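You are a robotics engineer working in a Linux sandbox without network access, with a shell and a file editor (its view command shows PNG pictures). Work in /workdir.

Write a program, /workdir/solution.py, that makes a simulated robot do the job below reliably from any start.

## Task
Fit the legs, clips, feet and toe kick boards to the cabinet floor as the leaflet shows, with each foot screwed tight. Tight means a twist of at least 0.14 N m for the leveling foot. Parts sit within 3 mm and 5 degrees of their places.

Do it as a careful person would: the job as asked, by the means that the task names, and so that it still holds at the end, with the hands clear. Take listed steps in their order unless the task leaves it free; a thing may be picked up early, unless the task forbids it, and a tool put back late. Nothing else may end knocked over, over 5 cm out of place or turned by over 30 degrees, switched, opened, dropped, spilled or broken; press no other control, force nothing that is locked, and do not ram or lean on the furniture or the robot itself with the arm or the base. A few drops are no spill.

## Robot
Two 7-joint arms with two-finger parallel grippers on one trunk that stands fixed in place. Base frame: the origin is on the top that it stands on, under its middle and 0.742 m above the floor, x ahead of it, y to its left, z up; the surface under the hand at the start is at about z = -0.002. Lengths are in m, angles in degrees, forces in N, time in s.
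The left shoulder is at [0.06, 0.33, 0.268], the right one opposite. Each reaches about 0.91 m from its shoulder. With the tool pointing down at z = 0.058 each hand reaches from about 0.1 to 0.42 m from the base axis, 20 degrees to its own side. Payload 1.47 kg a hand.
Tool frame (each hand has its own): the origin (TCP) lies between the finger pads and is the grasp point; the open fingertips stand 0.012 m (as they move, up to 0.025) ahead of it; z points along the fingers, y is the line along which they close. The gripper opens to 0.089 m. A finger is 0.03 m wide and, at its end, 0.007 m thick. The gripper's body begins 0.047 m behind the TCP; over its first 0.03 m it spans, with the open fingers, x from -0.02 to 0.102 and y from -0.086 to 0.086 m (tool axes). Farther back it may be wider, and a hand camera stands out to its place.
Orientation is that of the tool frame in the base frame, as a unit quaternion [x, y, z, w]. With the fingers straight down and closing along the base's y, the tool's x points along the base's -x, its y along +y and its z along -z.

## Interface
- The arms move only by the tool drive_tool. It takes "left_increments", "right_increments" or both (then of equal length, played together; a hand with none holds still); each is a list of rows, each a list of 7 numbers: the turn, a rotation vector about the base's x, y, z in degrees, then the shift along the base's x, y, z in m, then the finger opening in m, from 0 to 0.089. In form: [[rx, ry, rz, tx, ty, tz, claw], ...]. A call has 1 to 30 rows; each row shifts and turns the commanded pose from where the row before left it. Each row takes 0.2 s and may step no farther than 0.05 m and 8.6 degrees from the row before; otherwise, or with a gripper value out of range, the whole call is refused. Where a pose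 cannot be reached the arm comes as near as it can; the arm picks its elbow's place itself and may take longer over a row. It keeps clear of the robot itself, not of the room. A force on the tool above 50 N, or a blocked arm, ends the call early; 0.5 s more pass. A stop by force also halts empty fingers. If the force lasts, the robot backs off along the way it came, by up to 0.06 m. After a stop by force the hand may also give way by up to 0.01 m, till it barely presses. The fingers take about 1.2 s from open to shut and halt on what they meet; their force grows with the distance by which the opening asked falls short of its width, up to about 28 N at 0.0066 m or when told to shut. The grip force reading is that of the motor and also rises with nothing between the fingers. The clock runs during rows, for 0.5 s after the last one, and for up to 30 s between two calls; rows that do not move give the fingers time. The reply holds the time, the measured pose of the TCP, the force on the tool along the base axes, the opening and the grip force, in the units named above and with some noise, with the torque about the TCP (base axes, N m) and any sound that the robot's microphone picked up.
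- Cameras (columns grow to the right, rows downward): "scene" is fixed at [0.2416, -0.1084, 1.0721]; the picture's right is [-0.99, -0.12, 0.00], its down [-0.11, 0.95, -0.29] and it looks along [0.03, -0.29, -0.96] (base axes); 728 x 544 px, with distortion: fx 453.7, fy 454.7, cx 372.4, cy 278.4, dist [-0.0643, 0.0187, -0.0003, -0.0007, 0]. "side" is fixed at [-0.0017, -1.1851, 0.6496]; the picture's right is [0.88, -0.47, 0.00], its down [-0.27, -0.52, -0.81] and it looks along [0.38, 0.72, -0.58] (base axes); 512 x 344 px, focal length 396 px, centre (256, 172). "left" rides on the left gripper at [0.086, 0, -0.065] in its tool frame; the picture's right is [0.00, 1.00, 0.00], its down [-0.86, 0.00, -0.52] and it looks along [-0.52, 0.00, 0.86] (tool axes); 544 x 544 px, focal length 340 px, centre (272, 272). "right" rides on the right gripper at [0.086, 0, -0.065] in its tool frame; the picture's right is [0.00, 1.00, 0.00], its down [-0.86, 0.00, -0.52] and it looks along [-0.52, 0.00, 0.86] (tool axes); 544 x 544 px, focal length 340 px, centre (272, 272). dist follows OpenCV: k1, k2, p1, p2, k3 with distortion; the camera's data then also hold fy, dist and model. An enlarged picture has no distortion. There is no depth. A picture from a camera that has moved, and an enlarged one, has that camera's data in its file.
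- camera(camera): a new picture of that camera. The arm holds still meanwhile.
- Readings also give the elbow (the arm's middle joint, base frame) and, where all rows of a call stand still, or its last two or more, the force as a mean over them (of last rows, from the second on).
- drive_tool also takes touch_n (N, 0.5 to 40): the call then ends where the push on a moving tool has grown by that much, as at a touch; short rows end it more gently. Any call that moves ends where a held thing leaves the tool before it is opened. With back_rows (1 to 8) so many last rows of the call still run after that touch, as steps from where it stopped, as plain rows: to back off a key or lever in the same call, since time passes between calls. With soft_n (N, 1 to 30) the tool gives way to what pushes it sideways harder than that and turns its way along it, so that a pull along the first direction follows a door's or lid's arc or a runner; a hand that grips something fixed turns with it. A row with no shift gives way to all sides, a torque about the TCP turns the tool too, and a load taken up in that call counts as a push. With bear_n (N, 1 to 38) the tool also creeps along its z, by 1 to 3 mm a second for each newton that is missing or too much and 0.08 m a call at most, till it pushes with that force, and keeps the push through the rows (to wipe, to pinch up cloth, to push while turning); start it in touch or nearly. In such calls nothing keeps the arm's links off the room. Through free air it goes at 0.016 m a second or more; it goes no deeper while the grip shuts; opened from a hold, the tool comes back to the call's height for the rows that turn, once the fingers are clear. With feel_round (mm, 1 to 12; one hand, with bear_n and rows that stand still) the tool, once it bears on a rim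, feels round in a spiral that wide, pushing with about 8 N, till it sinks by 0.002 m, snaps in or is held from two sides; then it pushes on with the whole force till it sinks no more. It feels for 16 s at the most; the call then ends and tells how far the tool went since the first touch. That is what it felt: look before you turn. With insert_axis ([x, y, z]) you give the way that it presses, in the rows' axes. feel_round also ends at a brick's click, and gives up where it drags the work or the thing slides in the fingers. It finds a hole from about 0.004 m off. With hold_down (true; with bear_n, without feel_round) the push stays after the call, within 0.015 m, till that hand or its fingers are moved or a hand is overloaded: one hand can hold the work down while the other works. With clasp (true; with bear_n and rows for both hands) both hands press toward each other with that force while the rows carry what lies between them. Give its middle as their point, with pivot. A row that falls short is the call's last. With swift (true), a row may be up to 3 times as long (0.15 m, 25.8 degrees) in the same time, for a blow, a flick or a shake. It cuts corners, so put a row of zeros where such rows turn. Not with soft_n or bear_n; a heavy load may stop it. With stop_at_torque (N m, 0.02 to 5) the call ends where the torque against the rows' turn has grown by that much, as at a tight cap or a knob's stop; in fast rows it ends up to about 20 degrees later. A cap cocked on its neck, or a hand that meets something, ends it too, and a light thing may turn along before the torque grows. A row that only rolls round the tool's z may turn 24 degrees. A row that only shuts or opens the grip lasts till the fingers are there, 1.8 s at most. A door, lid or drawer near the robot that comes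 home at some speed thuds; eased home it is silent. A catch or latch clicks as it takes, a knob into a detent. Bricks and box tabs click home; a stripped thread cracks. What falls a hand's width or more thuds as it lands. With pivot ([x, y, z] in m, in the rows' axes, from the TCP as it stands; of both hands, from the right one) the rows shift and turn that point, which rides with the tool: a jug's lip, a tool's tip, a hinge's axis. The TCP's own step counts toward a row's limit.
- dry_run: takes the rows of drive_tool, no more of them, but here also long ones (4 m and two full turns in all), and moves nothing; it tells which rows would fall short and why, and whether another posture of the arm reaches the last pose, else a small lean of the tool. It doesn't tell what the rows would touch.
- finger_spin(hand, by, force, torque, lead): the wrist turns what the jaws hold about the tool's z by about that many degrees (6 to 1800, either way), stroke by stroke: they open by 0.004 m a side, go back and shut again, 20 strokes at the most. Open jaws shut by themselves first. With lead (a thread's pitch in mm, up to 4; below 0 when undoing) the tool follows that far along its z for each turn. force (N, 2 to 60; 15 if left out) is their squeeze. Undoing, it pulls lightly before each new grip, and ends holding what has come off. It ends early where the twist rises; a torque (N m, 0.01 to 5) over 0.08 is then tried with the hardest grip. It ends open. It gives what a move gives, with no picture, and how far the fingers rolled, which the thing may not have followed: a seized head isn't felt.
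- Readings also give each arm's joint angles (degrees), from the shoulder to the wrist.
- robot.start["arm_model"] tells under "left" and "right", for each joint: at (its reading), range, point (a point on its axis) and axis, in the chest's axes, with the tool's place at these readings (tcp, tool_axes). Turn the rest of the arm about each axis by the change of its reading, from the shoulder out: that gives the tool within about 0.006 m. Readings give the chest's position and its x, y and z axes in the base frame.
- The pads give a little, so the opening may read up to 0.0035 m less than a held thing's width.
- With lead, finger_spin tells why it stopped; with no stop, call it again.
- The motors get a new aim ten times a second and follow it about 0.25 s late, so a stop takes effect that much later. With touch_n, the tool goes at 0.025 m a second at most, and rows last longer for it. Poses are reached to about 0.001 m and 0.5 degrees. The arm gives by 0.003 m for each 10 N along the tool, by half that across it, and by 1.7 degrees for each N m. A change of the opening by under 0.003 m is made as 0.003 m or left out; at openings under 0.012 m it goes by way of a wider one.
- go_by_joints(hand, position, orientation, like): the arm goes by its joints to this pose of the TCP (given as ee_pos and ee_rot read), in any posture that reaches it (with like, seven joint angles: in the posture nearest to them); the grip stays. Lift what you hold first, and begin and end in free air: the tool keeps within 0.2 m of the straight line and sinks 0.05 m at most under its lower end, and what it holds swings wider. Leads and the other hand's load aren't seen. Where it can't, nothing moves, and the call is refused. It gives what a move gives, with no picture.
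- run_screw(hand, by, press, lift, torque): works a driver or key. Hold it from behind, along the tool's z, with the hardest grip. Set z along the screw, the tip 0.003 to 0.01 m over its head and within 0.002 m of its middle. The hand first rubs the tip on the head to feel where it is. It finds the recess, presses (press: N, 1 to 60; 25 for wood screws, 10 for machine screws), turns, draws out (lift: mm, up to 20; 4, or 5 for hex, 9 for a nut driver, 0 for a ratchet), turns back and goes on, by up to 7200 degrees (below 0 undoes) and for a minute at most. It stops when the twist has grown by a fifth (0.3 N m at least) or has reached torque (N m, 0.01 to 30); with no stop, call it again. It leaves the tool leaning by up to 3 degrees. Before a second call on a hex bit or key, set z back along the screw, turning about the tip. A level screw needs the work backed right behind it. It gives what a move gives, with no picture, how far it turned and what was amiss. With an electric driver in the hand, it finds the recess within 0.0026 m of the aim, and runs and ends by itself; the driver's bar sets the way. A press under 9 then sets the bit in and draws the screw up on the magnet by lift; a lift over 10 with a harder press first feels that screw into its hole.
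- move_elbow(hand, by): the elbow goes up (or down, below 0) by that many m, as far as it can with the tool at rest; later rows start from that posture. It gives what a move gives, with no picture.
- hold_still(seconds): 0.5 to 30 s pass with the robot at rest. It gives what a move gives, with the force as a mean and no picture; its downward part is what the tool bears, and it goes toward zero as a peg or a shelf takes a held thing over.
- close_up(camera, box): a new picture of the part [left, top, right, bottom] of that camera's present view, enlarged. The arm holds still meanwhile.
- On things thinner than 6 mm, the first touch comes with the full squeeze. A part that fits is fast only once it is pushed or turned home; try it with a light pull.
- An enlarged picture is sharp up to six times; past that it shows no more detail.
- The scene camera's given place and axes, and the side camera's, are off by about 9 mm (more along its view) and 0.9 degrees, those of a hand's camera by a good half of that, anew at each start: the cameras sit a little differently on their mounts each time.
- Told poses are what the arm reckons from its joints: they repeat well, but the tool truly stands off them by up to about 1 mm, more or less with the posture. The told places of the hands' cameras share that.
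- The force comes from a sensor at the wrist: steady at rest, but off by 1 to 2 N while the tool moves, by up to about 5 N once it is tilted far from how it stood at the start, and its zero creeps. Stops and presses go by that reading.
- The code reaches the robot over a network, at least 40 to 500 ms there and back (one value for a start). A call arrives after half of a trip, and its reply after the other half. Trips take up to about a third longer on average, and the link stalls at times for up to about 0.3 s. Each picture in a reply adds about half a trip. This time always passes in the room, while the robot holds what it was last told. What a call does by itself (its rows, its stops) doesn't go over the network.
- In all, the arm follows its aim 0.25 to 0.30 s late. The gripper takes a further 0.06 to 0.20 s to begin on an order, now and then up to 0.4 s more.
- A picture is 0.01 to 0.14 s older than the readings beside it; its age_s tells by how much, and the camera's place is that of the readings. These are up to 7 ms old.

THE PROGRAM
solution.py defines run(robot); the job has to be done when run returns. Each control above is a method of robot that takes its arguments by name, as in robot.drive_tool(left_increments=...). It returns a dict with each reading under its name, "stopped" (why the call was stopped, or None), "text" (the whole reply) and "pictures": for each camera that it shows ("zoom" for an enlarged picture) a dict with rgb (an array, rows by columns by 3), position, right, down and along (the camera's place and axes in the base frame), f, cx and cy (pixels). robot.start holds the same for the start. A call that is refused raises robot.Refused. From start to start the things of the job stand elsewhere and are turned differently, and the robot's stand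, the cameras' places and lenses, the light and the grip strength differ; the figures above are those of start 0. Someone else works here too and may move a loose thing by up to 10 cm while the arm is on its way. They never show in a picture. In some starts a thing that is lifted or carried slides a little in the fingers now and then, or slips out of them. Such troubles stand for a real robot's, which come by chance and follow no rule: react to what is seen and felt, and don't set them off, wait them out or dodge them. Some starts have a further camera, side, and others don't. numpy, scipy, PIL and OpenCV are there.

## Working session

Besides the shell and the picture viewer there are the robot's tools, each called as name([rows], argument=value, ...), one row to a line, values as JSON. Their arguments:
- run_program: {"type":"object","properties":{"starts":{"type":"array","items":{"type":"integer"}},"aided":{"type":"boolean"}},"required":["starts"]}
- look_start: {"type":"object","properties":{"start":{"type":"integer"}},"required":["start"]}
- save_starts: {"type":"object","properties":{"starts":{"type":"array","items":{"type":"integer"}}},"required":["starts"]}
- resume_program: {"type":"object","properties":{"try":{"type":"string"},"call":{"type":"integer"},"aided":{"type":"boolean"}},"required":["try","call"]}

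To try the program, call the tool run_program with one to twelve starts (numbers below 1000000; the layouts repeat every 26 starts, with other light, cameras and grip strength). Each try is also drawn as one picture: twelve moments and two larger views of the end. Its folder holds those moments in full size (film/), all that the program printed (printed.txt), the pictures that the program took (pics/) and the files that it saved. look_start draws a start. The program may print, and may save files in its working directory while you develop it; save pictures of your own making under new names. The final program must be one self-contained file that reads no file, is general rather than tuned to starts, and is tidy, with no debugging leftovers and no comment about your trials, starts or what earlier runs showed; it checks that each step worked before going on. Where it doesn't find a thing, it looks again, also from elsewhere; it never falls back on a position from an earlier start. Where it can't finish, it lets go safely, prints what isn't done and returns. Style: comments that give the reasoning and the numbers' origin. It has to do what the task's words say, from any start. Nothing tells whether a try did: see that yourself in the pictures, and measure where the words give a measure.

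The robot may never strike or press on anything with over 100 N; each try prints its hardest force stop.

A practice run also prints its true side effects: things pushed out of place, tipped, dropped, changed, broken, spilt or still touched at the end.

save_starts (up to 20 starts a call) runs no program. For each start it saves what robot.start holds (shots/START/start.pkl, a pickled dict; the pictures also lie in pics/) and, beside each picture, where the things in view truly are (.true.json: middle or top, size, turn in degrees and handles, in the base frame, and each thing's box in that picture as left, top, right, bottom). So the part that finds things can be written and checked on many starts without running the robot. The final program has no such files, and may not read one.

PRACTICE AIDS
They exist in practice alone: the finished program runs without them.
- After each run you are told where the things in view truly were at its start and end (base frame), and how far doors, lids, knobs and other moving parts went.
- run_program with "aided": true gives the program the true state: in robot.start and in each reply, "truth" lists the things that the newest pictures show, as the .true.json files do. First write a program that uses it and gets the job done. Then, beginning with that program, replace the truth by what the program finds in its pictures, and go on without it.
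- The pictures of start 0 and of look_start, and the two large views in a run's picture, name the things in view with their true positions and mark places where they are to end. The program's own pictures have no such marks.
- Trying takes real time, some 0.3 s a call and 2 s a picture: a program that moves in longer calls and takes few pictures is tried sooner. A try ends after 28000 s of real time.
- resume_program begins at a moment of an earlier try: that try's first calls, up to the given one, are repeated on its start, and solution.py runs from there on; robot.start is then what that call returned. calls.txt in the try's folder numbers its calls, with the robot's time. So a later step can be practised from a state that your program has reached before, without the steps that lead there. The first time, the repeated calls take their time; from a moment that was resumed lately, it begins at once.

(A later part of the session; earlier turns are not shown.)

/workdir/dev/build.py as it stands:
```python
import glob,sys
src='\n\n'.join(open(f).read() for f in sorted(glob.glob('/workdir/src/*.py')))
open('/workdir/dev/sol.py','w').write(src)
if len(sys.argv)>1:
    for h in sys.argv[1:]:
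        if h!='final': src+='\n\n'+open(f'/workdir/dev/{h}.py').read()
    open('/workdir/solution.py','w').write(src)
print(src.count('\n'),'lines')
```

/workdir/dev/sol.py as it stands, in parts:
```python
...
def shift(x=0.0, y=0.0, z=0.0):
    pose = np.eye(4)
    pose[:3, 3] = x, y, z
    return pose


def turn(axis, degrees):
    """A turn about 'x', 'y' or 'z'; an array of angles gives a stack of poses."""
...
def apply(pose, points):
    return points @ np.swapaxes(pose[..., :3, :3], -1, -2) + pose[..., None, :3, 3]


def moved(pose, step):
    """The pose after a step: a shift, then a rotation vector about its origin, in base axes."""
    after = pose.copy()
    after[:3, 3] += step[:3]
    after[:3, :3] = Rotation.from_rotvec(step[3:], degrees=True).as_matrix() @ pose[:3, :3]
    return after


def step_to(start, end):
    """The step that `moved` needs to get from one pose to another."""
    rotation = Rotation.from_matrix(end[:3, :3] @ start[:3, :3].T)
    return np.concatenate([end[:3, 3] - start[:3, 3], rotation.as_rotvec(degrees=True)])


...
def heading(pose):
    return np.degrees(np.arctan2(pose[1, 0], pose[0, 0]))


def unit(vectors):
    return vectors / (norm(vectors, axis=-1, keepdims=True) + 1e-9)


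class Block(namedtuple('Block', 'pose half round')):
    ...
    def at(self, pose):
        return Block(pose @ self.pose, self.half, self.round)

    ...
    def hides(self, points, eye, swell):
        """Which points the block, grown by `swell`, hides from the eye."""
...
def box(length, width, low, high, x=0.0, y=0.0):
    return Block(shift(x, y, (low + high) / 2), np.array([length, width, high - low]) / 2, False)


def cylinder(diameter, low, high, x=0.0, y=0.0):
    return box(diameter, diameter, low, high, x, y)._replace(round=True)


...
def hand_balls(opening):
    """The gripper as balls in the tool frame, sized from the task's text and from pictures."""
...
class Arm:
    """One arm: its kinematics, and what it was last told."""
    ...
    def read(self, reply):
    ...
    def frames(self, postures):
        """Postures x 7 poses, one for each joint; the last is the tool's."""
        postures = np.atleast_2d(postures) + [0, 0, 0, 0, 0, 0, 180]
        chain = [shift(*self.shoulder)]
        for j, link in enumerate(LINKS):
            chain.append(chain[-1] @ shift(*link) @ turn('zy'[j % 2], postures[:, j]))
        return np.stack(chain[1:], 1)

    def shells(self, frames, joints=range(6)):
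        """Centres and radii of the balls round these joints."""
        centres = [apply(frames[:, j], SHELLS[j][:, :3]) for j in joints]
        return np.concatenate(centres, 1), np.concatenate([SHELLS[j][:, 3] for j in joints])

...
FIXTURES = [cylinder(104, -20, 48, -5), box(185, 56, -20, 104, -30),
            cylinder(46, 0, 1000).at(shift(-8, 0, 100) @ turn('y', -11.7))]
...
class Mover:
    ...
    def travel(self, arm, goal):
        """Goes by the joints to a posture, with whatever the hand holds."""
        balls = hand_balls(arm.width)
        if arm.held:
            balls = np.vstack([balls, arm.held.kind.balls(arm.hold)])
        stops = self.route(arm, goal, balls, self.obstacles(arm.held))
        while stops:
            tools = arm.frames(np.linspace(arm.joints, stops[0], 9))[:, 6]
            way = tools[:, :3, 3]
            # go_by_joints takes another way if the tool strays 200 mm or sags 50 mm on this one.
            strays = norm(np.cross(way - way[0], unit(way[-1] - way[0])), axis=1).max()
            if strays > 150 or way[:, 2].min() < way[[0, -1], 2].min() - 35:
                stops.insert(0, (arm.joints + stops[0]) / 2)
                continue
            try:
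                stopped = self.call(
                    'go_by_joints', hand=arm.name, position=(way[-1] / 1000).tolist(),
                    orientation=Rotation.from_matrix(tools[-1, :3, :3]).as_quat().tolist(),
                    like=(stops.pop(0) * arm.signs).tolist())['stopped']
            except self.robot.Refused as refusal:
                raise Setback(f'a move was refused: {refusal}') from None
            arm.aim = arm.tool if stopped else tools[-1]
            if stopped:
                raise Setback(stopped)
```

```bash
cd /workdir && cat > src/30_parts.py <<'EOF'
# ---------------------------------------------------------------- the things of the job

def edges_of(block, rounding=0.0, hollow=False):
    """Points on a block's edges: each with the normals of the two faces that meet there, the
    radius by which the edge is rounded, and whether it shows other than as an outline.
    Of a hollow, only the rim round its mouth is given."""
    x, y, z = np.eye(3)
    core = block.half - rounding
    rows = []
    if block.round:
        around = turn('z', np.linspace(0, 360, int(10 + block.half[0]), False))[:, :3, 0]
        for out, up in itertools.product(around, (z,) if hollow else (z, -z)):
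            rows.append([*(out + up) * core, *(-out if hollow else out), *up, rounding, 1])
        if not hollow:
            for a, b, height in itertools.product((x, -x), (y, -y), (-0.6, -0.2, 0.2, 0.6)):
                rows.append([*z * core * height, *a, *b, block.half[0], 0])
    else:
        for a, b in itertools.combinations((x, -x, y, -y, -z, z), 2):
            along = np.cross(a, b) * core
            if along.any() and (b is z or not hollow):
                count = int(1.7 * norm(along) ** 0.5)
                for share in (2 * np.arange(count) + 1) / count - 1:
                    rows.append([*(a + b) * core + 0.93 * share * along,
                                 *(-a if hollow else a), *b, rounding, 1])
    rows = np.array(rows)
    rotation = block.pose[:3, :3].T
    return np.c_[apply(block.pose, rows[:, :3]), rows[:, 3:6] @ rotation,
                 rows[:, 6:9] @ rotation, rows[:, 9:]]


def square_ring(outer, inner, low, high):
    wall = box((outer - inner) / 2, outer, low, high, (outer + inner) / 4)
    return [wall.at(turn('z', angle)) for angle in (0, 90, 180, 270)]


class Kind:
    """The shape and looks of one kind of thing.

    marks: points on it, by their colour.  rests: the ways it can lie, as turns from upright.
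    spins: how many turns about its z leave it alike.  twin: a turn that leaves it nearly alike.
    """

    def __init__(self, name, count, colour, blocks, edges, marks=None, rests=(), spins=1,
                 twin=None):
        self.name, self.count, self.colour, self.blocks = name, count, colour, blocks
        self.spins, self.twin = spins, twin
        edges = np.vstack(edges)
        # Where one block carries on another's face there is no edge to be seen.
        beside = edges[:, :3] + (edges[:, 9:10] + 0.6) * edges[:, 3:6] - 0.3 * edges[:, 6:9]
        self.edges = edges[self.distance(beside) > 0]
        self.skin = np.vstack([edges_of(block)[:, :3] for block in blocks])
        low, high = self.skin.min(0), self.skin.max(0)
        self.middle, self.size = (low + high) / 2, (high - low).max()
        self.rests = [self.resting(rest) for rest in (np.eye(4), *rests)]
        # Points in it and just outside it, for the coarse search.
        self.grain = max(3.0, self.size / 55)
        points = np.random.default_rng(0).uniform(low - 25, high + 25, (60000, 3))
        depth = self.distance(points) / self.grain
        self.core, self.halo = points[depth < 0][:70], points[np.abs(depth - 2.2) < 0.6][:110]
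        self.marks = {colour: self.core, **{key: np.array(points, float)
                                            for key, points in (marks or {}).items()}}

    def distance(self, points):
        return np.min([block.distance(points) for block in self.blocks], 0)

    def resting(self, rotation):
        """Its pose when turned like this on a table, with its middle over the origin."""
        x, y, _ = rotation[:3, :3] @ self.middle
        return shift(-x, -y, -apply(rotation, self.skin)[:, 2].min()) @ rotation

    def balls(self, pose):
        return np.c_[apply(pose, self.skin[::2]), np.zeros(len(self.skin[::2]))]


# All sizes were measured in close-ups of the parts. Each kind's frame is under its middle when
# it stands upright; the clip's is under the middle of its square.
SOCKETS = [shift(x, y, 21) for x in (-90, 90) for y in (-52.3, 52.3)]
EYE = 33.0  # From the middle of a clip's square to its eye, along x.
PIN = 16.0  # From a board's mid-plane to its pins, along y.


def make_floor():
    panel, plate, socket = box(260, 230, 0, 18), box(68, 50, -3, 0), box(42, 42, 0, 18)
    screws = [cylinder(7, 0, 1, x) for x in (-28, 28)]
    edges = [edges_of(block.at(place)) for place in SOCKETS for block in (plate, socket)]
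    edges += [edges_of(screw.at(place), hollow=True) for place in SOCKETS for screw in screws]
    blocks = [block.at(place) for place in SOCKETS for block in (plate, socket)]
    marks = {'wood': list(itertools.product((-120, -30, 30, 120), (-105, 0, 105))),
             'black': [place[:3, 3] + [x, y, 9] for place in SOCKETS
                       for x in (-12, 12) for y in (-12, 12)]}
    return Kind('cabinet floor', 1, 'wood', [panel, *blocks], [edges_of(panel), *edges], marks,
                spins=2)


def make_leg():
    bar = box(30, 30, 0, 85)
    edges = [edges_of(bar, 1.5), edges_of(cylinder(19.5, 60, 85), hollow=True)]
    return Kind('leg', 4, 'grey', [bar], edges, rests=[turn('y', 90), turn('y', 180)], spins=4,
                twin=shift(z=85) @ turn('y', 180))


def make_clip():
    neck, eye = box(8, 10, 0, 14, 23), cylinder(15.6, 0, 14, EYE)
    edges = [edges_of(block) for block in (box(40.2, 40.2, 0, 14), neck, eye)]
    flip = shift(z=14) @ turn('x', 180)
    edges += [edges_of(hole.at(side), hollow=True) for side in (np.eye(4), flip)
              for hole in (box(31.2, 31.2, 0, 14), cylinder(8.2, 0, 13, EYE))]
    return Kind('clip', 4, 'white', [*square_ring(40.2, 31.2, 0, 14), neck, eye], edges,
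                rests=[turn('y', -90), turn('x', 90), turn('x', -90), turn('x', 180)])


def make_foot():
    head, stem, tip = cylinder(43.8, 22.5, 35), cylinder(14.6, 3, 22.5), cylinder(9, 0, 3)
    # It can also lie on rim and tip, stand on its rim like a wheel, or lie on its head.
    return Kind('foot', 4, 'black', [head, stem, tip], [edges_of(head, 1), edges_of(stem, 1)],
                rests=[turn('y', 51), turn('y', 90), turn('y', 180)], spins=24)


def make_board():
    plank = box(260, 12, 0, 90)
    brackets = [box(10, 14.5, 38, 42, x, 13.25) for x in (-90, 90)]
    pins = [cylinder(6, 21, 38, x, PIN) for x in (-90, 90)]
    marks = {'white': [(x, y, 42) for x in (-90, 90) for y in (12, 16)]}
    return Kind('board', 2, 'black', [plank, *brackets, *pins],
                [edges_of(block) for block in (plank, *brackets)], marks,
                rests=[turn('x', 90)], twin=turn('z', 180))


def make_holder():
    bar = box(44, 260, 0, 26)
    holes = [edges_of(cylinder(18, 5, 26, 0, y), hollow=True) for y in (-108, -36, 36, 108)]
    return Kind('foot holder', 1, 'wood', [bar], [edges_of(bar), *holes], spins=2)


def make_stand():
    rails = [box(150, 15, 0, 17, 0, y) for y in (-14.5, 14.5)]
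    return Kind('board stand', 2, 'wood', rails, [edges_of(rail) for rail in rails], spins=2)


def make_leaflet():
    base = box(420, 193, 0, 3)
    sheet = box(420, 3, 0, 311).at(shift(y=-95, z=1) @ turn('x', -32))
    ribs = [box(4, 96 - y, 0, 1.6 * (y + 96), x, (96 + y) / 2)
            for x in (-140, 140) for y in (-50, 0, 30)]
    return Kind('leaflet', 3, 'paper', [base, sheet, *ribs], [edges_of(base), edges_of(sheet)])


FLOOR, LEG, CLIP, FOOT, BOARD = make_floor(), make_leg(), make_clip(), make_foot(), make_board()
HOLDER, STAND, LEAFLET = make_holder(), make_stand(), make_leaflet()


class Thing:
    def __init__(self, kind, pose):
        self.kind, self.pose = kind, pose
        self.seat = None  # Once it is fitted: its place in the cabinet floor's frame.

    def blocks(self):
        return [block.at(self.pose) for block in self.kind.blocks]

    def middle(self):
        return apply(self.pose, self.kind.middle)[0]
EOF
cat > src/40_vision.py <<'EOF'
# ---------------------------------------------------------------- seeing

# Colours as ranges of log(red / green), log(blue / green) and log(green), less the green mat's:
# that takes out the light and the camera's cast. Read from pictures of each material.
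COLOURS = {'mat': ((-0.10, -0.05, -1.0), (0.05, 0.03, 0.4)),
           'wood': ((0.18, -0.45, -0.8), (0.50, -0.14, 0.8)),
           'black': ((0.13, 0.03, -3.0), (0.25, 0.14, 0.05)),
           'grey': ((0.11, 0.06, -2.0), (0.22, 0.14, 0.4)),
           'white': ((0.12, -0.02, 0.35), (0.25, 0.17, 1.2)),
           'paper': ((0.11, -0.60, -2.0), (0.50, 0.14, 1.2))}
COLOUR_FADE = np.float32([0.06, 0.05, 0.3])  # Beyond its range a colour fades out over this.


def tones(rgb):
    red, green, blue = cv2.split(np.log(cv2.GaussianBlur(np.float32(rgb), (0, 0), 0.9) + 4))
    return np.dstack([red - green, blue - green, green])


def sample(image, pixels):
    """The image at these sub-pixel places (a 2D array of them)."""
    return cv2.remap(image, np.float32(pixels), None, cv2.INTER_LINEAR,
                     borderMode=cv2.BORDER_REPLICATE)


def told_pose(picture):
    pose = shift(*1000 * np.array(picture['position']))
    axes = np.array([picture['right'], picture['down'], picture['along']]).T
    pose[:3, :3] = Rotation.from_matrix(axes).as_matrix()
    return pose


class Camera:
    """A hand's camera: where it is said to sit, how far it is off that, and how it shows the mat."""

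    def __init__(self, picture, tool):
        self.mount = inv(tool) @ told_pose(picture)
        self.f, self.centre = picture['f'], np.array([picture['cx'], picture['cy']])
        self.error = np.eye(4)
        self.mats = []

    def mat_tone(self, tone):
        """The cast stays the same, but the exposure changes from picture to picture."""
        tone = tone[::4, ::4]
        green = (tone[..., 0] + tone[..., 1] < -0.18) & (tone[..., 0] < -0.06)
        if green.mean() > 0.15 or not self.mats:
            self.mats.append(np.median(tone[green], 0))
        return np.float32([*np.median(self.mats, 0)[:2], self.mats[-1][2]])


class View:
    """A picture, with the robot's own parts (balls) marked in it."""

    def __init__(self, picture, camera, balls):
        self.camera, self.told = camera, told_pose(picture)
        # The told centre counts from the picture's corner, OpenCV from its first pixel's middle.
        self.f, self.centre = picture['f'], np.array([picture['cx'], picture['cy']]) - 0.5
        self.shape = picture['rgb'].shape[1::-1]
        tone = tones(picture['rgb'])
        self.tone = tone - camera.mat_tone(tone)
        # Grey parts can be just as bright as the mat, so hue gets more weight than brightness.
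        mix = np.float32([[0.33, 0.33, 0.33], [1.5, -1.5, 0], [0, -0.8, 0.8]])
        self.image = cv2.GaussianBlur(np.float32(picture['rgb']), (0, 0), 0.7) @ mix.T
        self.robot_depth = np.full(self.tone.shape[:2], 1e4, np.float32)
        pixels, depths = self.project(balls[:, :3])
        for i in np.argsort(-depths):
            if depths[i] > 2.5 * balls[i, 3] and np.abs(pixels[i]).max() < 5000:
                cv2.circle(self.robot_depth, tuple(map(int, pixels[i])),
                           int(1.2 * balls[i, 3] * self.f / depths[i]), float(depths[i]), -1)

    def pose(self):
        return self.told @ self.camera.error

    def project(self, points):
        pose = self.pose()
        local = (points - pose[:3, 3]) @ pose[:3, :3]
        return local[..., :2] / np.maximum(local[..., 2:], 1) * self.f + self.centre, local[..., 2]

    def sees(self, points, blocks=()):
        """Which points are in the picture and hidden neither by the robot nor by these blocks."""
        pixels, depths = self.project(points)
        seen = ((pixels > 4) & (pixels < np.subtract(self.shape, 5))).all(1) & (depths > 20)
        if seen.any():
            seen &= depths < sample(self.robot_depth, pixels[None].round())[0]
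            eye, middle = self.pose()[:3, 3], points.mean(0)
            line, spread = unit(middle - eye), norm(points - middle, axis=1).max()
            for block in blocks:
                off = block.pose[:3, 3] - eye
                if norm(off - off @ line * line) < spread + norm(block.half):
                    seen &= ~block.hides(points, eye, 0.5)
        return seen

    def likeness(self, colour, pixels=None):
        """From 0 to 1, how well the picture has this colour: all over, or at these places."""
        tone = self.tone if pixels is None else sample(self.tone, pixels)
        low, high = np.float32(COLOURS[colour])
        beyond = np.maximum(low - tone, tone - high) / COLOUR_FADE
        return np.clip(1 - np.maximum.reduce(cv2.split(beyond)), 0, 1)

    def outline(self, kind, pose, blocks):
        """The edge points of a thing that would show, and the way out across each edge."""
        centres = apply(pose, kind.edges[:, :3])
        a, b = kind.edges[:, 3:6] @ pose[:3, :3].T, kind.edges[:, 6:9] @ pose[:3, :3].T
        eye = self.pose()[:3, 3]
        sight = unit(eye - centres)
        faces = ((a * sight).sum(1) > 0).astype(int) + ((b * sight).sum(1) > 0)
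        across = unit(np.cross(np.cross(a, b), sight))
        across *= np.sign((across * (a + b)).sum(1, keepdims=True) + 1e-9)
        out = np.where(faces[:, None] == 1, across, unit(a + b))
        points = centres + kind.edges[:, 9:10] * out
        shows = (faces == 1) | ((faces == 2) & (kind.edges[:, 10] > 0))
        points, across, out = points[shows], across[shows], out[shows]
        shows = self.sees(points + 1.2 * out, [*blocks, *Thing(kind, pose).blocks()])
        return points[shows], across[shows]

    def find_edges(self, points, across, colour, reach):
        """For each point: how far across (mm) the picture's edge is, how clear it is (0 to 1)
        and how large a pixel is there. Near edges with the thing's colour inside are preferred."""
        pixel = self.project(points)[1] / self.f
        reach = np.maximum(reach, 2.5 * pixel)
        count = int(np.clip(np.median(reach / pixel), 5, 30))
        steps = np.arange(-count - 1, count + 2) / count
        offsets = steps * reach[:, None]
        pixels = self.project(points[:, None] + offsets[..., None] * across[:, None])[0]
        # The contrast over two pixels, averaged along the edge to quieten the grain.
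        way = unit(pixels[:, -1:] - pixels[:, :1])
        side = 2 * way[..., ::-1] * [1, -1]
        span = way * np.maximum(reach / count / pixel, 1)[:, None, None]
        contrast = norm(sum(sample(self.image, pixels + k * side + span)
                            - sample(self.image, pixels + k * side - span)
                            for k in (-1, 0, 1)), axis=2) / 3
        before, here, after = contrast[:, :-2], contrast[:, 1:-1], contrast[:, 2:]
        clear = (here >= before) * (here > after) * here ** 2 / (here ** 2 + 12 ** 2)
        inside = self.likeness(colour, pixels[:, 1:-1] - 1.5 * span)
        pick = (clear * (0.5 + inside) * np.exp(-1.5 * steps[1:-1] ** 2)).argmax(1)
        pick = np.arange(len(points)), pick
        peak = (before - after)[pick] / (2 * (before + after - 2 * here)[pick] - 1e-6)
        return offsets[:, 1:-1][pick] + np.clip(peak, -1, 1) * reach / count, clear[pick], pixel


def levers(frame, points, across):
    """How far each point goes across its edge for a unit step in each of a frame's six ways."""
    points, across = (points - frame[:3, 3]) @ frame[:3, :3], across @ frame[:3, :3]
    return np.c_[across, np.radians(np.cross(points, across))]


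def fit(kind, pose, views, blocks, play, reaches, frame=None, cameras=()):
    """Moves a thing till its edges lie on those in the views (Gauss-Newton), and returns its pose.

    play: how far off it may be in the six ways of `frame` (by default level, at its middle).
    reaches: how far to look for edges in each round.  cameras: their errors are fitted too.
    """
    frame = shift(*Thing(kind, pose).middle()) if frame is None else frame
    # The task gives a hand camera's error as about 5 mm and 0.5 degrees.
    firmness = np.concatenate([play, *[(4, 4, 4, 0.5, 0.5, 0.5)] * len(cameras)]) ** -2.0
    state = np.concatenate([np.zeros(6), *[step_to(np.eye(4), each.error) for each in cameras]])
    in_frame = inv(frame) @ pose
    for reach in reaches:
        rows, misses, weights, scales = [], [], [], []
        for view in views:
            points, across = view.outline(kind, pose, blocks)
            if len(points) < 8:
                continue
            miss, clear, pixel = view.find_edges(points, across, kind.colour, reach)
            rows.append(np.hstack([levers(frame, points, across),
                                   *[-levers(view.pose(), points, across) * (each is view.camera)
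                                     for each in cameras]]))
            misses.append(miss)
            # An edge is found to about a pixel, and the shapes are right to about 0.3 mm.
            weights.append(clear / (pixel ** 2 + 0.3 ** 2))
            scales.append(np.maximum(reach / 3, 0.7 * pixel))
        if not rows:
            break
        rows = np.vstack(rows)
        misses, weights, scales = map(np.concatenate, (misses, weights, scales))
        step = np.zeros(len(state))
        for width in (3, 1.5, 1, 1):  # Edges that disagree with the rest count less and less.
            weighted = rows.T * weights / (1 + ((misses - rows @ step) / scales / width) ** 2) ** 2
            step = np.linalg.solve(weighted @ rows + np.diag(firmness),
                                   weighted @ misses - firmness * state)
        state += step
        pose = frame @ moved(np.eye(4), state[:6]) @ in_frame
        for camera, error in zip(cameras, state[6:].reshape(-1, 6)):
            camera.error = moved(np.eye(4), error)
    return pose


def match(kind, pose, views, blocks):
    """From 0 to 1, how well the views show the thing there: edges in place, and colours right."""
    hits, colours = [], {colour: [] for colour in kind.marks}
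    for view in views:
        points, across = view.outline(kind, pose, blocks)
        if len(points) < 8:
            continue
        slack = kind.grain / 4
        miss, clear, pixel = view.find_edges(points, across, kind.colour, 2 * slack)
        hits.extend(clear * np.exp(-0.5 * (miss / np.maximum(pixel, slack)) ** 2))
        for colour, marks in kind.marks.items():
            marks = apply(pose, marks)
            colours[colour].extend(view.likeness(colour, view.project(marks)[0][None])[0]
                                   [view.sees(marks, blocks)])
    shares = [np.mean(values) for values in colours.values() if values]
    # A handful of edge points proves nothing, so ten misses are added.
    return np.sum(hits) / (len(hits) + 10) * np.mean(shares) if shares else 0.0


def guesses(kind, rests, views, known, table, area, count):
    """Rough poses for a kind of thing within area (x, y low and high), the likeliest first.

    A place inside the thing has its colour in every view, a place just beside it doesn't.
    What the known things account for in a picture is left out.
    """
    grain = kind.grain
    rim = int(kind.size * 0.65 / grain) + 6
    low = np.array(area[0]) - rim * grain
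    nx, ny = (np.subtract(area[1], area[0]) / grain).astype(int) + 1
    evidence = []
    for view in views:
        like, told = view.likeness(kind.colour), view.robot_depth > 5000
        for thing in known:
            covered = np.zeros(like.shape, np.uint8)
            for block in thing.blocks():
                corners = apply(block.pose, (block.half + 1) * CORNERS)
                pixels = np.int32(np.clip(view.project(corners)[0], -9999, 9999))
                cv2.fillConvexPoly(covered, cv2.convexHull(pixels), 1)
            if covered.any():
                told &= (covered == 0) | (view.likeness(thing.kind.colour) < 0.5)
        evidence.append(np.dstack([like * told, np.float32(told)]))
    layers = {}

    def layer(level):
        if level not in layers:
            total = 0
            grid = np.array([[grain, 0, low[0]], [0, grain, low[1]],
                             [0, 0, table + level * grain], [0, 0, 1]])
            for view, image in zip(views, evidence):
                lens = np.array([[view.f, 0, view.centre[0]], [0, view.f, view.centre[1]], [0, 0, 1]])
                total = total + cv2.warpPerspective(
                    image, lens @ inv(view.pose())[:3] @ grid, (nx + 2 * rim, ny + 2 * rim),
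                    flags=cv2.INTER_LINEAR | cv2.WARP_INVERSE_MAP)
            layers[level] = (total[..., 0] / (total[..., 1] + 0.3)) ** 2
        return layers[level]

    def mean_at(points):
        cells = np.round(points[points[:, 2] > 0] / grain).astype(int) + [rim, rim, 0]
        return sum(layer(level)[j:j + ny, i:i + nx] for i, j, level in cells) / len(cells)

    found = []
    for rest in rests:
        period = 360 / kind.spins if abs(rest[2, 2]) > 0.99 else 360
        yaws = np.arange(0, period, np.degrees(3.5 * grain / kind.size))
        best, best_yaw = np.zeros((2, ny, nx), np.float32)
        for yaw in yaws:
            pose = turn('z', yaw) @ rest
            score = mean_at(apply(pose, kind.marks[kind.colour])) - mean_at(apply(pose, kind.halo))
            best_yaw[score > best] = yaw
            best = np.maximum(best, score)
        for j, i in np.argwhere((best == cv2.dilate(best, np.ones((9, 9)))) & (best > 0.12)):
            place = shift(area[0][0] + i * grain, area[0][1] + j * grain, table)
            found.append((best[j, i], place @ turn('z', float(best_yaw[j, i])) @ rest))
    return sorted(found, key=lambda guess: -guess[0])[:count]


CORNERS = np.array(list(itertools.product((-1, 1), repeat=3)))
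EOF
cat > dev/vt.py <<'EOF'
import sys,pickle,time,glob; sys.path.insert(0,'/workdir/dev')
from sol import *
import sol
np.set_printoptions(precision=2,suppress=True,linewidth=170)
KN={'floor':FLOOR,'leg':LEG,'clip':CLIP,'foot':FOOT,'board':BOARD,'holder':HOLDER,'stand':STAND,'leaflet':LEAFLET}
def tpose(t):
    k=KN.get(t['name'].split()[-1])
    if k is None: return None,None
    T=shift(*1000*np.array(t['centre']))@turn('z',t['yaw']-(90 if k is CLIP else 0))@shift(*-k.middle)
    return k,T
def robot_balls(v):
    B=[]
    for a in (Arm('right',-1),Arm('left',1)):
        c,r=a.shells(a.frames(v['joints'][a.name])); h=hand_balls(v['width'][a.name])
        B+=[np.c_[c[0],r],np.c_[apply(v['tool'][a.name],h[:,:3]),h[:,3]]]
    return np.vstack(B)
def load(n):
    f=glob.glob(f'/workdir/runs/01[01]_start{n}/survey.pkl')[0]; V,t0=pickle.load(open(f,'rb')); cams={}; views=[]; truth={}
    for v in V:
        if v['arm'] not in cams: cams[v['arm']]=Camera(v['pic'],v['tool'][v['arm']])
        w=View(v['pic'],cams[v['arm']],robot_balls(v)); w.rgb=v['pic']['rgb']; w.raw=v; views.append(w)
        for t in v['truth']: truth[t['name'],tuple(np.round(t['centre'],2))]=t
    return views,cams,list(truth.values())
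def draw(view,things,blocks=(),sc=2,crop=None,size=None):
    im=cv2.resize(view.rgb[...,::-1].copy(),None,fx=sc,fy=sc,interpolation=cv2.INTER_CUBIC)
    for t in things:
        P,_=view.outline(t.kind,t.pose,[b for o in things if o is not t for b in o.blocks()]+list(blocks))
        for p in view.project(P)[0]: cv2.circle(im,tuple(int(x*16) for x in (p+.5)*sc-.5),16,(0,0,255),-1,cv2.LINE_AA,4)
    if crop is not None:
        p,d=view.project(np.array(crop)); r=int(size*view.f/d*sc/2)
        im=cv2.getRectSubPix(im,(2*r,2*r),tuple(map(float,p*sc)))
    return im
def sheet(ims,cols,px,name='/workdir/v/a.jpg'):
    ims=[cv2.resize(i,(px,px),interpolation=cv2.INTER_AREA) for i in ims]; ims+=[ims[0]*0]*(-len(ims)%cols)
    cv2.imwrite(name,np.vstack([np.hstack(ims[i:i+cols]) for i in range(0,len(ims),cols)]))
AREA=((-70,-950),(560,560))
EOF
python3 dev/build.py; cat > /tmp/b.py <<'EOF'
import sys; sys.path.insert(0,'/workdir/dev')
from vt import *
for n in (1,4,7,8,9,19,21,23):
    views,cams,truth=load(n); t=time.time()
    T=[tpose(x)[1] for x in truth if x['name']=='cabinet floor'][0]
    sv=[v for v in views if not v.raw['zoom']]
    g=guesses(FLOOR,FLOOR.rests,sv,[],-3,AREA,3); t1=time.time()
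    P=fit(FLOOR,g[0][1],views,FIXTURES,(20,20,10,.01,.01,5),(16,12,8,5,3,2,1,1),cameras=list(cams.values()))
    e=step_to(T,P); 
    print(n,np.round([x[0] for x in g],2),'%.1f %.1f'%(t1-t,time.time()-t1),e[:3],'%.2f'%((heading(P)-heading(T)+90)%180-90),'m %.2f'%match(FLOOR,P,views,FIXTURES),*[step_to(np.eye(4),c.error) for c in cams.values()])
    for v in views:
        if v.raw['zoom'] and n in(1,9): print('    ',v.raw['arm'],step_to(P,fit(FLOOR,P,[v],FIXTURES,(20,20,10,.01,.01,5),(3,2,1,1))),'%.2f'%match(FLOOR,P,[v],FIXTURES),step_to(v.camera.mount,inv(v.raw['tool'][v.raw['arm']])@v.told))
sheet([draw(v,[Thing(FLOOR,P)]) for v in views if v.raw['zoom']][-2:],2,950)
EOF
python3 /tmp/b.py
```

```text
865 linesTraceback (most recent call last):
  File "/tmp/b.py", line 7, in <module>
    g=guesses(FLOOR,FLOOR.rests,sv,[],-3,AREA,3); t1=time.time()
  File "/workdir/dev/sol.py", line 688, in guesses
    score = mean_at(apply(pose, kind.marks[kind.colour])) - mean_at(apply(pose, kind.halo))
                    ~~~~~^^^^^^^^^^^^^^^^^^^^^^^^^^^^^^^
  File "/workdir/dev/sol.py", line 40, in apply
    return points @ np.swapaxes(pose[..., :3, :3], -1, -2) + pose[..., None, :3, 3]
           ~~~~~~~^~~~~~~~~~~~~~~~~~~~~~~~~~~~~~~~~~~~~~~~
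ValueError: matmul: Input operand 1 has a mismatch in its core dimension 0, with gufunc signature (n?,k),(k,m?)->(n?,m?) (size 3 is different from 2)
```

View /workdir/v/a.jpg

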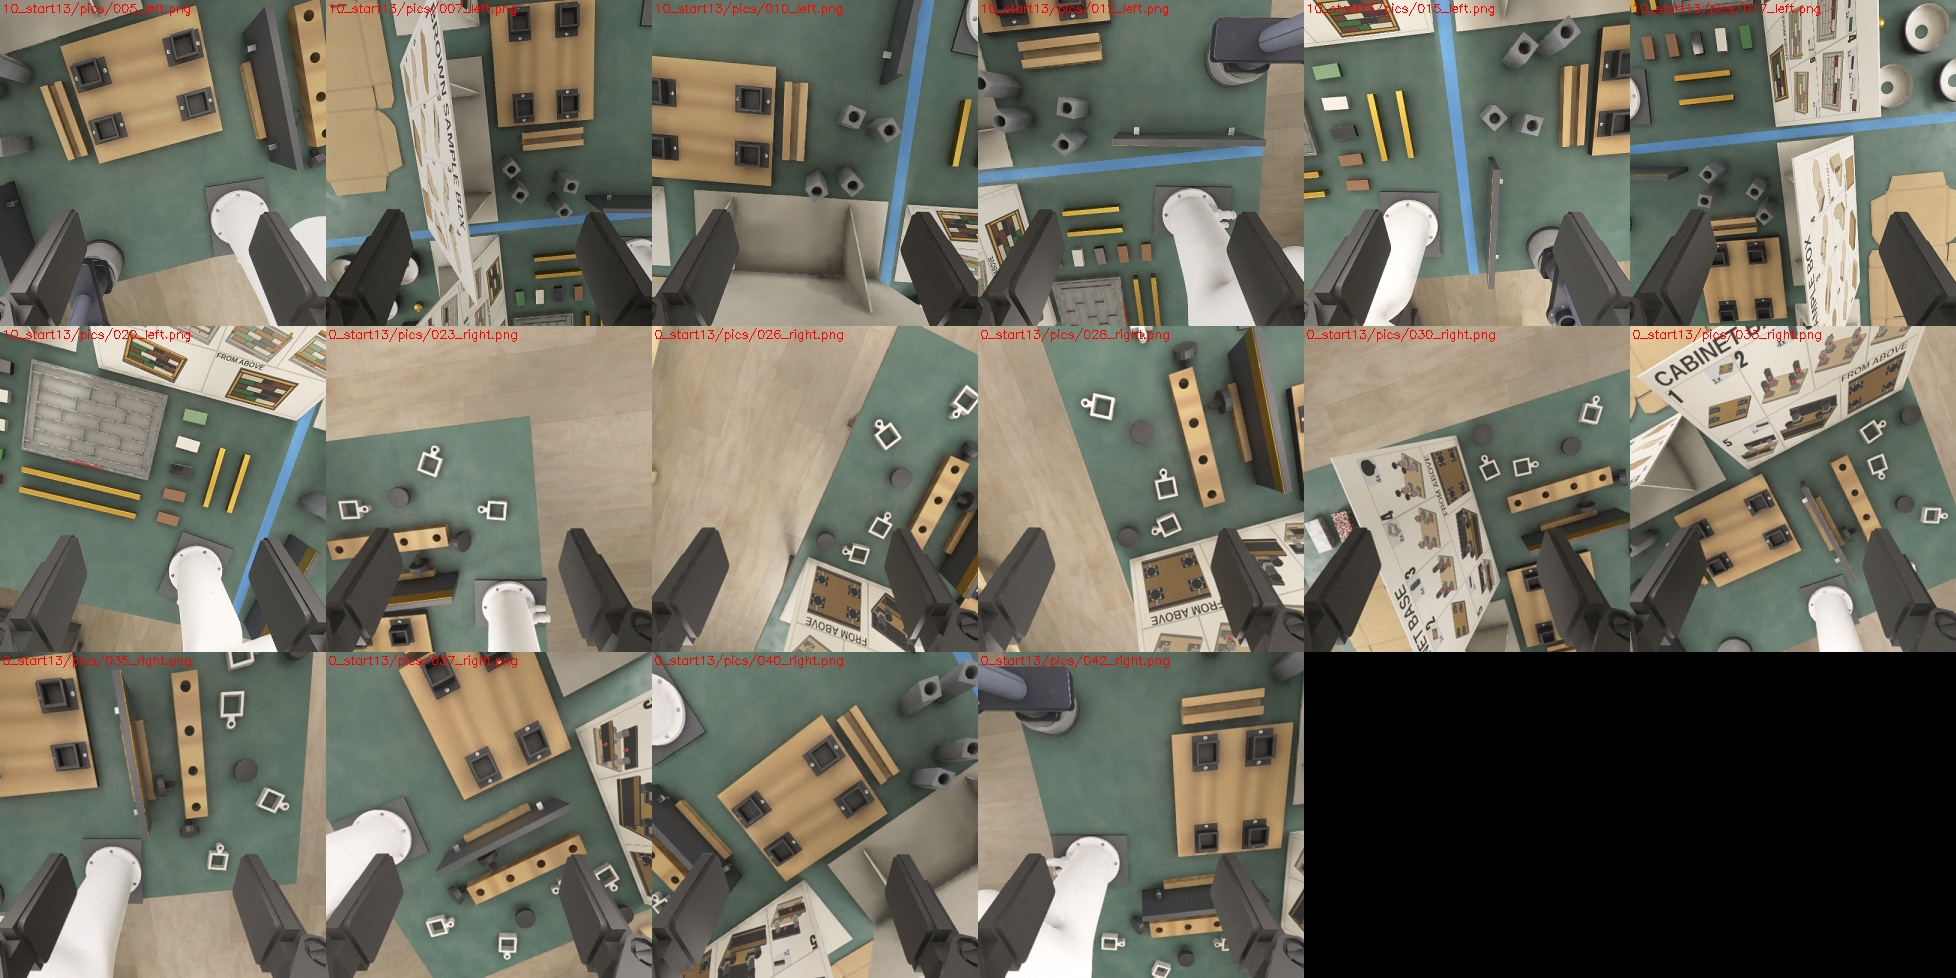

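```bash
cd /workdir && rm -f v/*.jpg && python3 - <<'EOF'
import re
p='src/30_parts.py'; s=open(p).read()
s=s.replace("(-105, 0, 105)))","(-105, 0, 105), [18]))")
s=s.replace("""        self.core, self.halo = points[depth < 0][:70], points[np.abs(depth - 2.2) < 0.6][:110]
        self.marks = {colour: self.core, **{key: np.array(points, float)
                                            for key, points in (marks or {}).items()}}
""","""        self.marks = {colour: points[depth < 0][:70]}
        self.marks.update({key: np.array(at, float) for key, at in (marks or {}).items()})
        self.halo = np.vstack([points[np.abs(depth - 2.2) < 0.6][:100],
                               *[at for key, at in self.marks.items() if key != colour]])
""")
open(p,'w').write(s)
p='src/40_vision.py'; s=open(p).read()
s=s.replace("""        return np.clip(1 - np.maximum.reduce(cv2.split(beyond)), 0, 1)""","""        return np.clip(1 - np.maximum(np.maximum(beyond[..., 0], beyond[..., 1]), beyond[..., 2]),
                       0, 1)""")
open(p,'w').write(s)
EOF
python3 dev/build.py; python3 /tmp/b.py
```

```text
867 lines
1 [0.6  0.46 0.41] 0.5 0.5 [-0.61 -0.12  0.49] -0.34 m 0.74 [-5.87  2.28  0.54  0.12  0.67 -0.74] [-3.34 -1.94 -4.69  0.35  0.29  0.12]
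     left [ 0.1  -0.13 -0.1   0.   -0.   -0.01] 0.81 [-0.39 -0.11  0.16 -0.02  0.04 -0.02]
     left [ 0.11  0.29 -0.03  0.    0.    0.02] 0.77 [ 0.15 -0.28  0.63 -0.08 -0.1  -0.09]
     right [-0.25 -0.18 -0.31  0.   -0.    0.02] 0.76 [-0.06 -0.02  0.14  0.1   0.09  0.01]
     right [ 0.05 -0.5  -0.15  0.    0.   -0.02] 0.76 [-0.3   0.2  -0.05  0.1   0.04  0.03]
     right [ 0.   -0.13 -0.05 -0.    0.    0.  ] 0.78 [-0.13 -0.07  0.12  0.01  0.06 -0.03]
     right [-0.    0.25  0.05 -0.    0.    0.03] 0.81 [-0.47 -0.15 -0.38  0.01  0.12 -0.02]
4 [0.56 0.4  0.38] 0.4 0.6 [-0.04 -0.15 -0.47] -0.17 m 0.75 [-5.15  4.84  5.26 -0.26 -0.29 -0.09] [-1.63  2.22 -6.9   0.03  0.32 -0.01]
7 [0.49 0.4  0.37] 0.4 0.6 [ 1.15 -1.01 -0.9 ] -0.12 m 0.74 [ 0.12 -0.77 -7.18  0.06 -0.08 -0.33] [-4.69  0.69  2.2   0.15 -0.25 -0.82]
8 [0.54 0.39 0.38] 0.4 0.5 [-0.98 -0.05  1.17] 0.07 m 0.73 [-3.9   5.13  6.63  0.29 -0.21  0.28] [-3.54  3.97 -4.94  0.04 -0.18  0.22]
9 [0.59 0.45 0.42] 0.4 0.6 [-0.83  0.39 -0.07] 0.43 m 0.75 [ 2.09 -1.99  1.04  0.22 -0.11  0.34] [ 0.41  1.97 -1.39  0.   -0.28  0.01]
     left [ 0.08 -0.28 -0.21 -0.    0.    0.02] 0.76 [ 0.1   0.13  0.1   0.02  0.02 -0.  ]
     left [-0.09  0.03  0.02  0.   -0.    0.03] 0.83 [-0.2   0.    0.05  0.01 -0.03 -0.05]
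     left [-0.04  0.05  0.03  0.    0.    0.06] 0.80 [-0.14 -0.04 -0.11 -0.05  0.04 -0.01]
     left [-0.09  0.1  -0.42  0.    0.   -0.  ] 0.81 [ 0.03  0.2   0.03 -0.01  0.1  -0.03]
     right [ 0.22 -0.14 -0.16  0.    0.   -0.04] 0.78 [ 0.1  -0.4  -0.07 -0.04  0.11 -0.  ]
     right [ 0.19 -0.28 -0.73 -0.    0.   -0.03] 0.70 [ 0.16 -0.26  0.74  0.13  0.09 -0.07]
     right [ 0.1   0.    0.26  0.   -0.   -0.03] 0.79 [ 0.13 -0.79  0.    0.01 -0.06 -0.03]
     right [ 0.01 -0.48 -0.31  0.    0.   -0.03] 0.72 [ 0.01 -0.59  0.27 -0.01  0.08  0.04]
19 [0.53 0.41 0.4 ] 0.4 0.7 [-0.75 -0.43 -0.01] 0.21 m 0.73 [-2.61  0.01  3.35  0.27 -0.5   0.43] [ 2.    0.46 -8.25 -0.08 -0.06  0.36]
21 [0.56 0.41 0.39] 0.4 0.6 [-0.25  0.81 -0.89] -0.14 m 0.76 [-0.95 -0.07  4.23 -0.24  0.62 -0.26] [ 2.53 -0.27 -5.56 -0.08 -0.1   0.36]
23 [0.55 0.39 0.37] 0.4 0.7 [-1.31  0.17  1.03] -0.39 m 0.71 [-3.16 -1.1  -7.2   0.3  -0.26  0.46] [-5.23  7.25 -7.14  0.74  0.39  0.24]
```

```bash
cd /workdir && cat > /tmp/b.py <<'EOF'
import sys; sys.path.insert(0,'/workdir/dev')
from vt import *
def settle(kind,pose,views,blocks):
    g=kind.grain; out=[]
    pose=fit(kind,pose,views,blocks,(g,g,.01,.01,.01,3),(2.5*g,2*g,1.3*g))
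    for P in [pose]+([pose@kind.twin] if kind.twin is not None else []):
        P=fit(kind,P,views,blocks,(g,g,1,1,1,3) if kind is not LEAFLET else (g,g,.01,.01,.01,3),(1.3*g,g,g/2,g/3)); out.append((match(kind,P,views,blocks),P))
    return max(out,key=lambda o:o[0])
for n in map(int,sys.argv[1:]):
    views,cams,truth=load(n)
    sv=[v for v in views if not v.raw['zoom']]
    g=guesses(FLOOR,FLOOR.rests,sv,[],-3,AREA,3)
    P=fit(FLOOR,g[0][1],views,FIXTURES,(20,20,10,.01,.01,5),(16,12,8,5,3,2,1,1),cameras=list(cams.values()))
    things=[Thing(FLOOR,P)]; table=P[2,3]; print('==',n)
    for kind in (LEAFLET,HOLDER,BOARD,STAND,LEG,CLIP,FOOT):
        t=time.time()
        G=guesses(kind,kind.rests,sv,things,table,AREA if kind is not LEAFLET else ((400,-950),(800,900)),kind.count*2+4); t1=time.time()
        blocks=FIXTURES+[b for o in things for b in o.blocks()]
        R=sorted([(*settle(kind,p,views,blocks),s) for s,p in G],key=lambda r:-r[0])
        TT=[1000*np.array(x['centre']) for x in truth if tpose(x)[0] is kind]; line=''
        new=[]
        for m,p,s in R:
            th=Thing(kind,p); d=min([norm((th.middle()-c)[:2]) for c in TT]+[999])
            if any(norm(th.middle()-o.middle())<(25 if kind is not LEAFLET else 300) for o in new): continue
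            new.append(th); line+=' %d/%d:%s%s'%(100*s,100*m,'%.0f'%d if d<30 else 'X','t%.0f'%np.degrees(np.arccos(p[2,2])) if p[2,2]<.999 else '')
        things+=new[:kind.count]
        print('%-7s %.1f %.1f'%(kind.name[-7:],t1-t,time.time()-t1),' '.join(line.split()[:kind.count+2]))
    pickle.dump(([(t.kind.name,t.pose) for t in things],{k:c.error for k,c in cams.items()}),open(f'/tmp/fit{n}.pkl','wb'))
EOF
export OMP_NUM_THREADS=1; python3 /tmp/b.py 1 9 > /tmp/o1 & python3 /tmp/b.py 21 23; wait; cat /tmp/o1
```

```text
== 21
leaflet 0.8 1.5 26/28:X 26/22:X 25/16:X 26/14:X 24/13:X
 holder 0.7 0.8 56/43:1 44/24:X 35/22:X
board   1.4 3.2 28/44:Xt90 29/3:Xt90 29/2:Xt90 28/2:X
d stand 1.2 1.7 58/70:1 21/28:1 22/14:X 32/14:X
leg     2.6 2.0 59/57:1t180 53/55:0 54/54:1 61/51:1t179 47/38:Xt90 47/23:Xt90
clip    2.6 1.4 52/64:1 49/62:0 42/57:1 42/33:Xt91 45/29:Xt90 42/27:Xt91
foot    2.5 1.7 57/72:1 56/39:0t50 56/29:1t51 54/25:Xt90
== 23
leaflet 0.8 1.4 25/22:X 24/14:X 24/14:X 28/8:X
 holder 0.6 0.8 48/43:1 40/26:X 32/17:X
board   1.3 3.3 33/10:X 27/9:Xt90 35/5:Xt90 29/3:X
d stand 1.0 0.9 22/27:1 15/26:2 14/9:X 12/9:X
leg     2.3 2.2 58/55:1t180 59/51:2t180 64/49:1t180 61/38:2t180 47/33:Xt90 46/26:Xt90
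clip    2.5 2.2 49/58:2 42/29:Xt90 41/28:Xt90 40/28:Xt88 40/23:Xt91 40/22:Xt89
foot    2.1 1.6 56/59:2 62/49:3t89 55/33:1t90 56/15:Xt90 52/15:Xt90
== 1
leaflet 0.8 1.3 25/33:X 26/25:X 27/21:X 26/17:X
 holder 0.7 0.7 49/31:1 40/17:X 34/12:X
board   1.3 2.7 28/14:Xt90 28/3:X 31/3:X 29/2:Xt91
d stand 1.1 1.0 22/28:1 20/23:0 12/9:X 12/8:X
leg     2.6 1.9 54/59:0 63/55:0 68/53:1t180 65/48:1t180 47/29:Xt90 47/15:Xt90
clip    2.7 1.5 61/76:1t180 57/76:0 62/75:1 46/36:Xt89 45/22:Xt92
foot    2.1 1.3 52/48:0 60/32:1t51 51/26:Xt90 59/22:Xt89 51/21:5t90 53/17:Xt51
== 9
leaflet 0.9 2.1 23/18:X 22/12:X 24/2:X
 holder 0.6 1.1 49/27:29 49/25:X 27/14:X
board   1.4 4.0 24/7:X 25/5:X 27/2:X 27/1:Xt90
d stand 1.1 1.5 23/26:0 21/18:17 17/13:29 18/7:X
leg     2.4 1.8 61/73:1t180 59/63:0 57/57:1 58/57:1t180 47/35:Xt90 50/34:Xt90
clip    2.4 2.1 56/72:1 49/63:0t180 50/56:1 48/47:Xt89 51/34:Xt90 47/33:Xt90
foot    1.9 1.9 60/68:1 56/42:1 57/27:Xt90 50/19:Xt90
```

```bash
cd /workdir && cat > /tmp/c.py <<'EOF'
import sys; sys.path.insert(0,'/workdir/dev')
from vt import *
n=21
views,cams,truth=load(n)
for k,e in pickle.load(open(f'/tmp/fit{n}.pkl','rb'))[1].items(): cams[k].error=e
for t in truth:
    if t['name'].split()[-1] in('leaflet','holder','stand','board'): print(t['name'],t['centre'],t['size'],t['yaw'])
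th=[Thing(*tpose(t)) for t in truth if tpose(t)[0] and tpose(t)[0] not in(FOOT,)]
ims=[draw(views[i],th) for i in (5,10,12)]
for i in (5,10,12):
    v=views[i]; L={c:v.likeness(c)[...,None] for c in COLOURS}
    im=L['mat']*[0,110,0]+L['wood']*[0,128,255]+L['black']*[255,0,0]+L['white']*[255,255,255]+L['grey']*[0,0,128]
    im[v.robot_depth<5000]*=.4; ims.append(np.clip(im,0,255).astype(np.uint8))
sheet(ims,3,660)
EOF
python3 /tmp/c.py
```

```text
toe kick board [0.236, 0.059, 0.036] [0.26, 0.027, 0.09] 32.0
toe kick board [0.296, -0.527, 0.041] [0.26, 0.027, 0.09] -6.0
leaflet [0.585, 0.291, 0.124] [0.42, 0.193, 0.265] -92.0
leaflet [0.564, -0.169, 0.124] [0.42, 0.193, 0.265] 88.0
board stand [0.313, -0.159, 0.0] [0.15, 0.044, 0.017] -2.0
foot holder [0.293, -0.659, 0.004] [0.044, 0.26, 0.026] -92.0
leaflet [0.543, -0.628, 0.124] [0.42, 0.193, 0.265] -92.0
board stand [0.295, -0.534, 0.0] [0.15, 0.044, 0.017] -6.0
```

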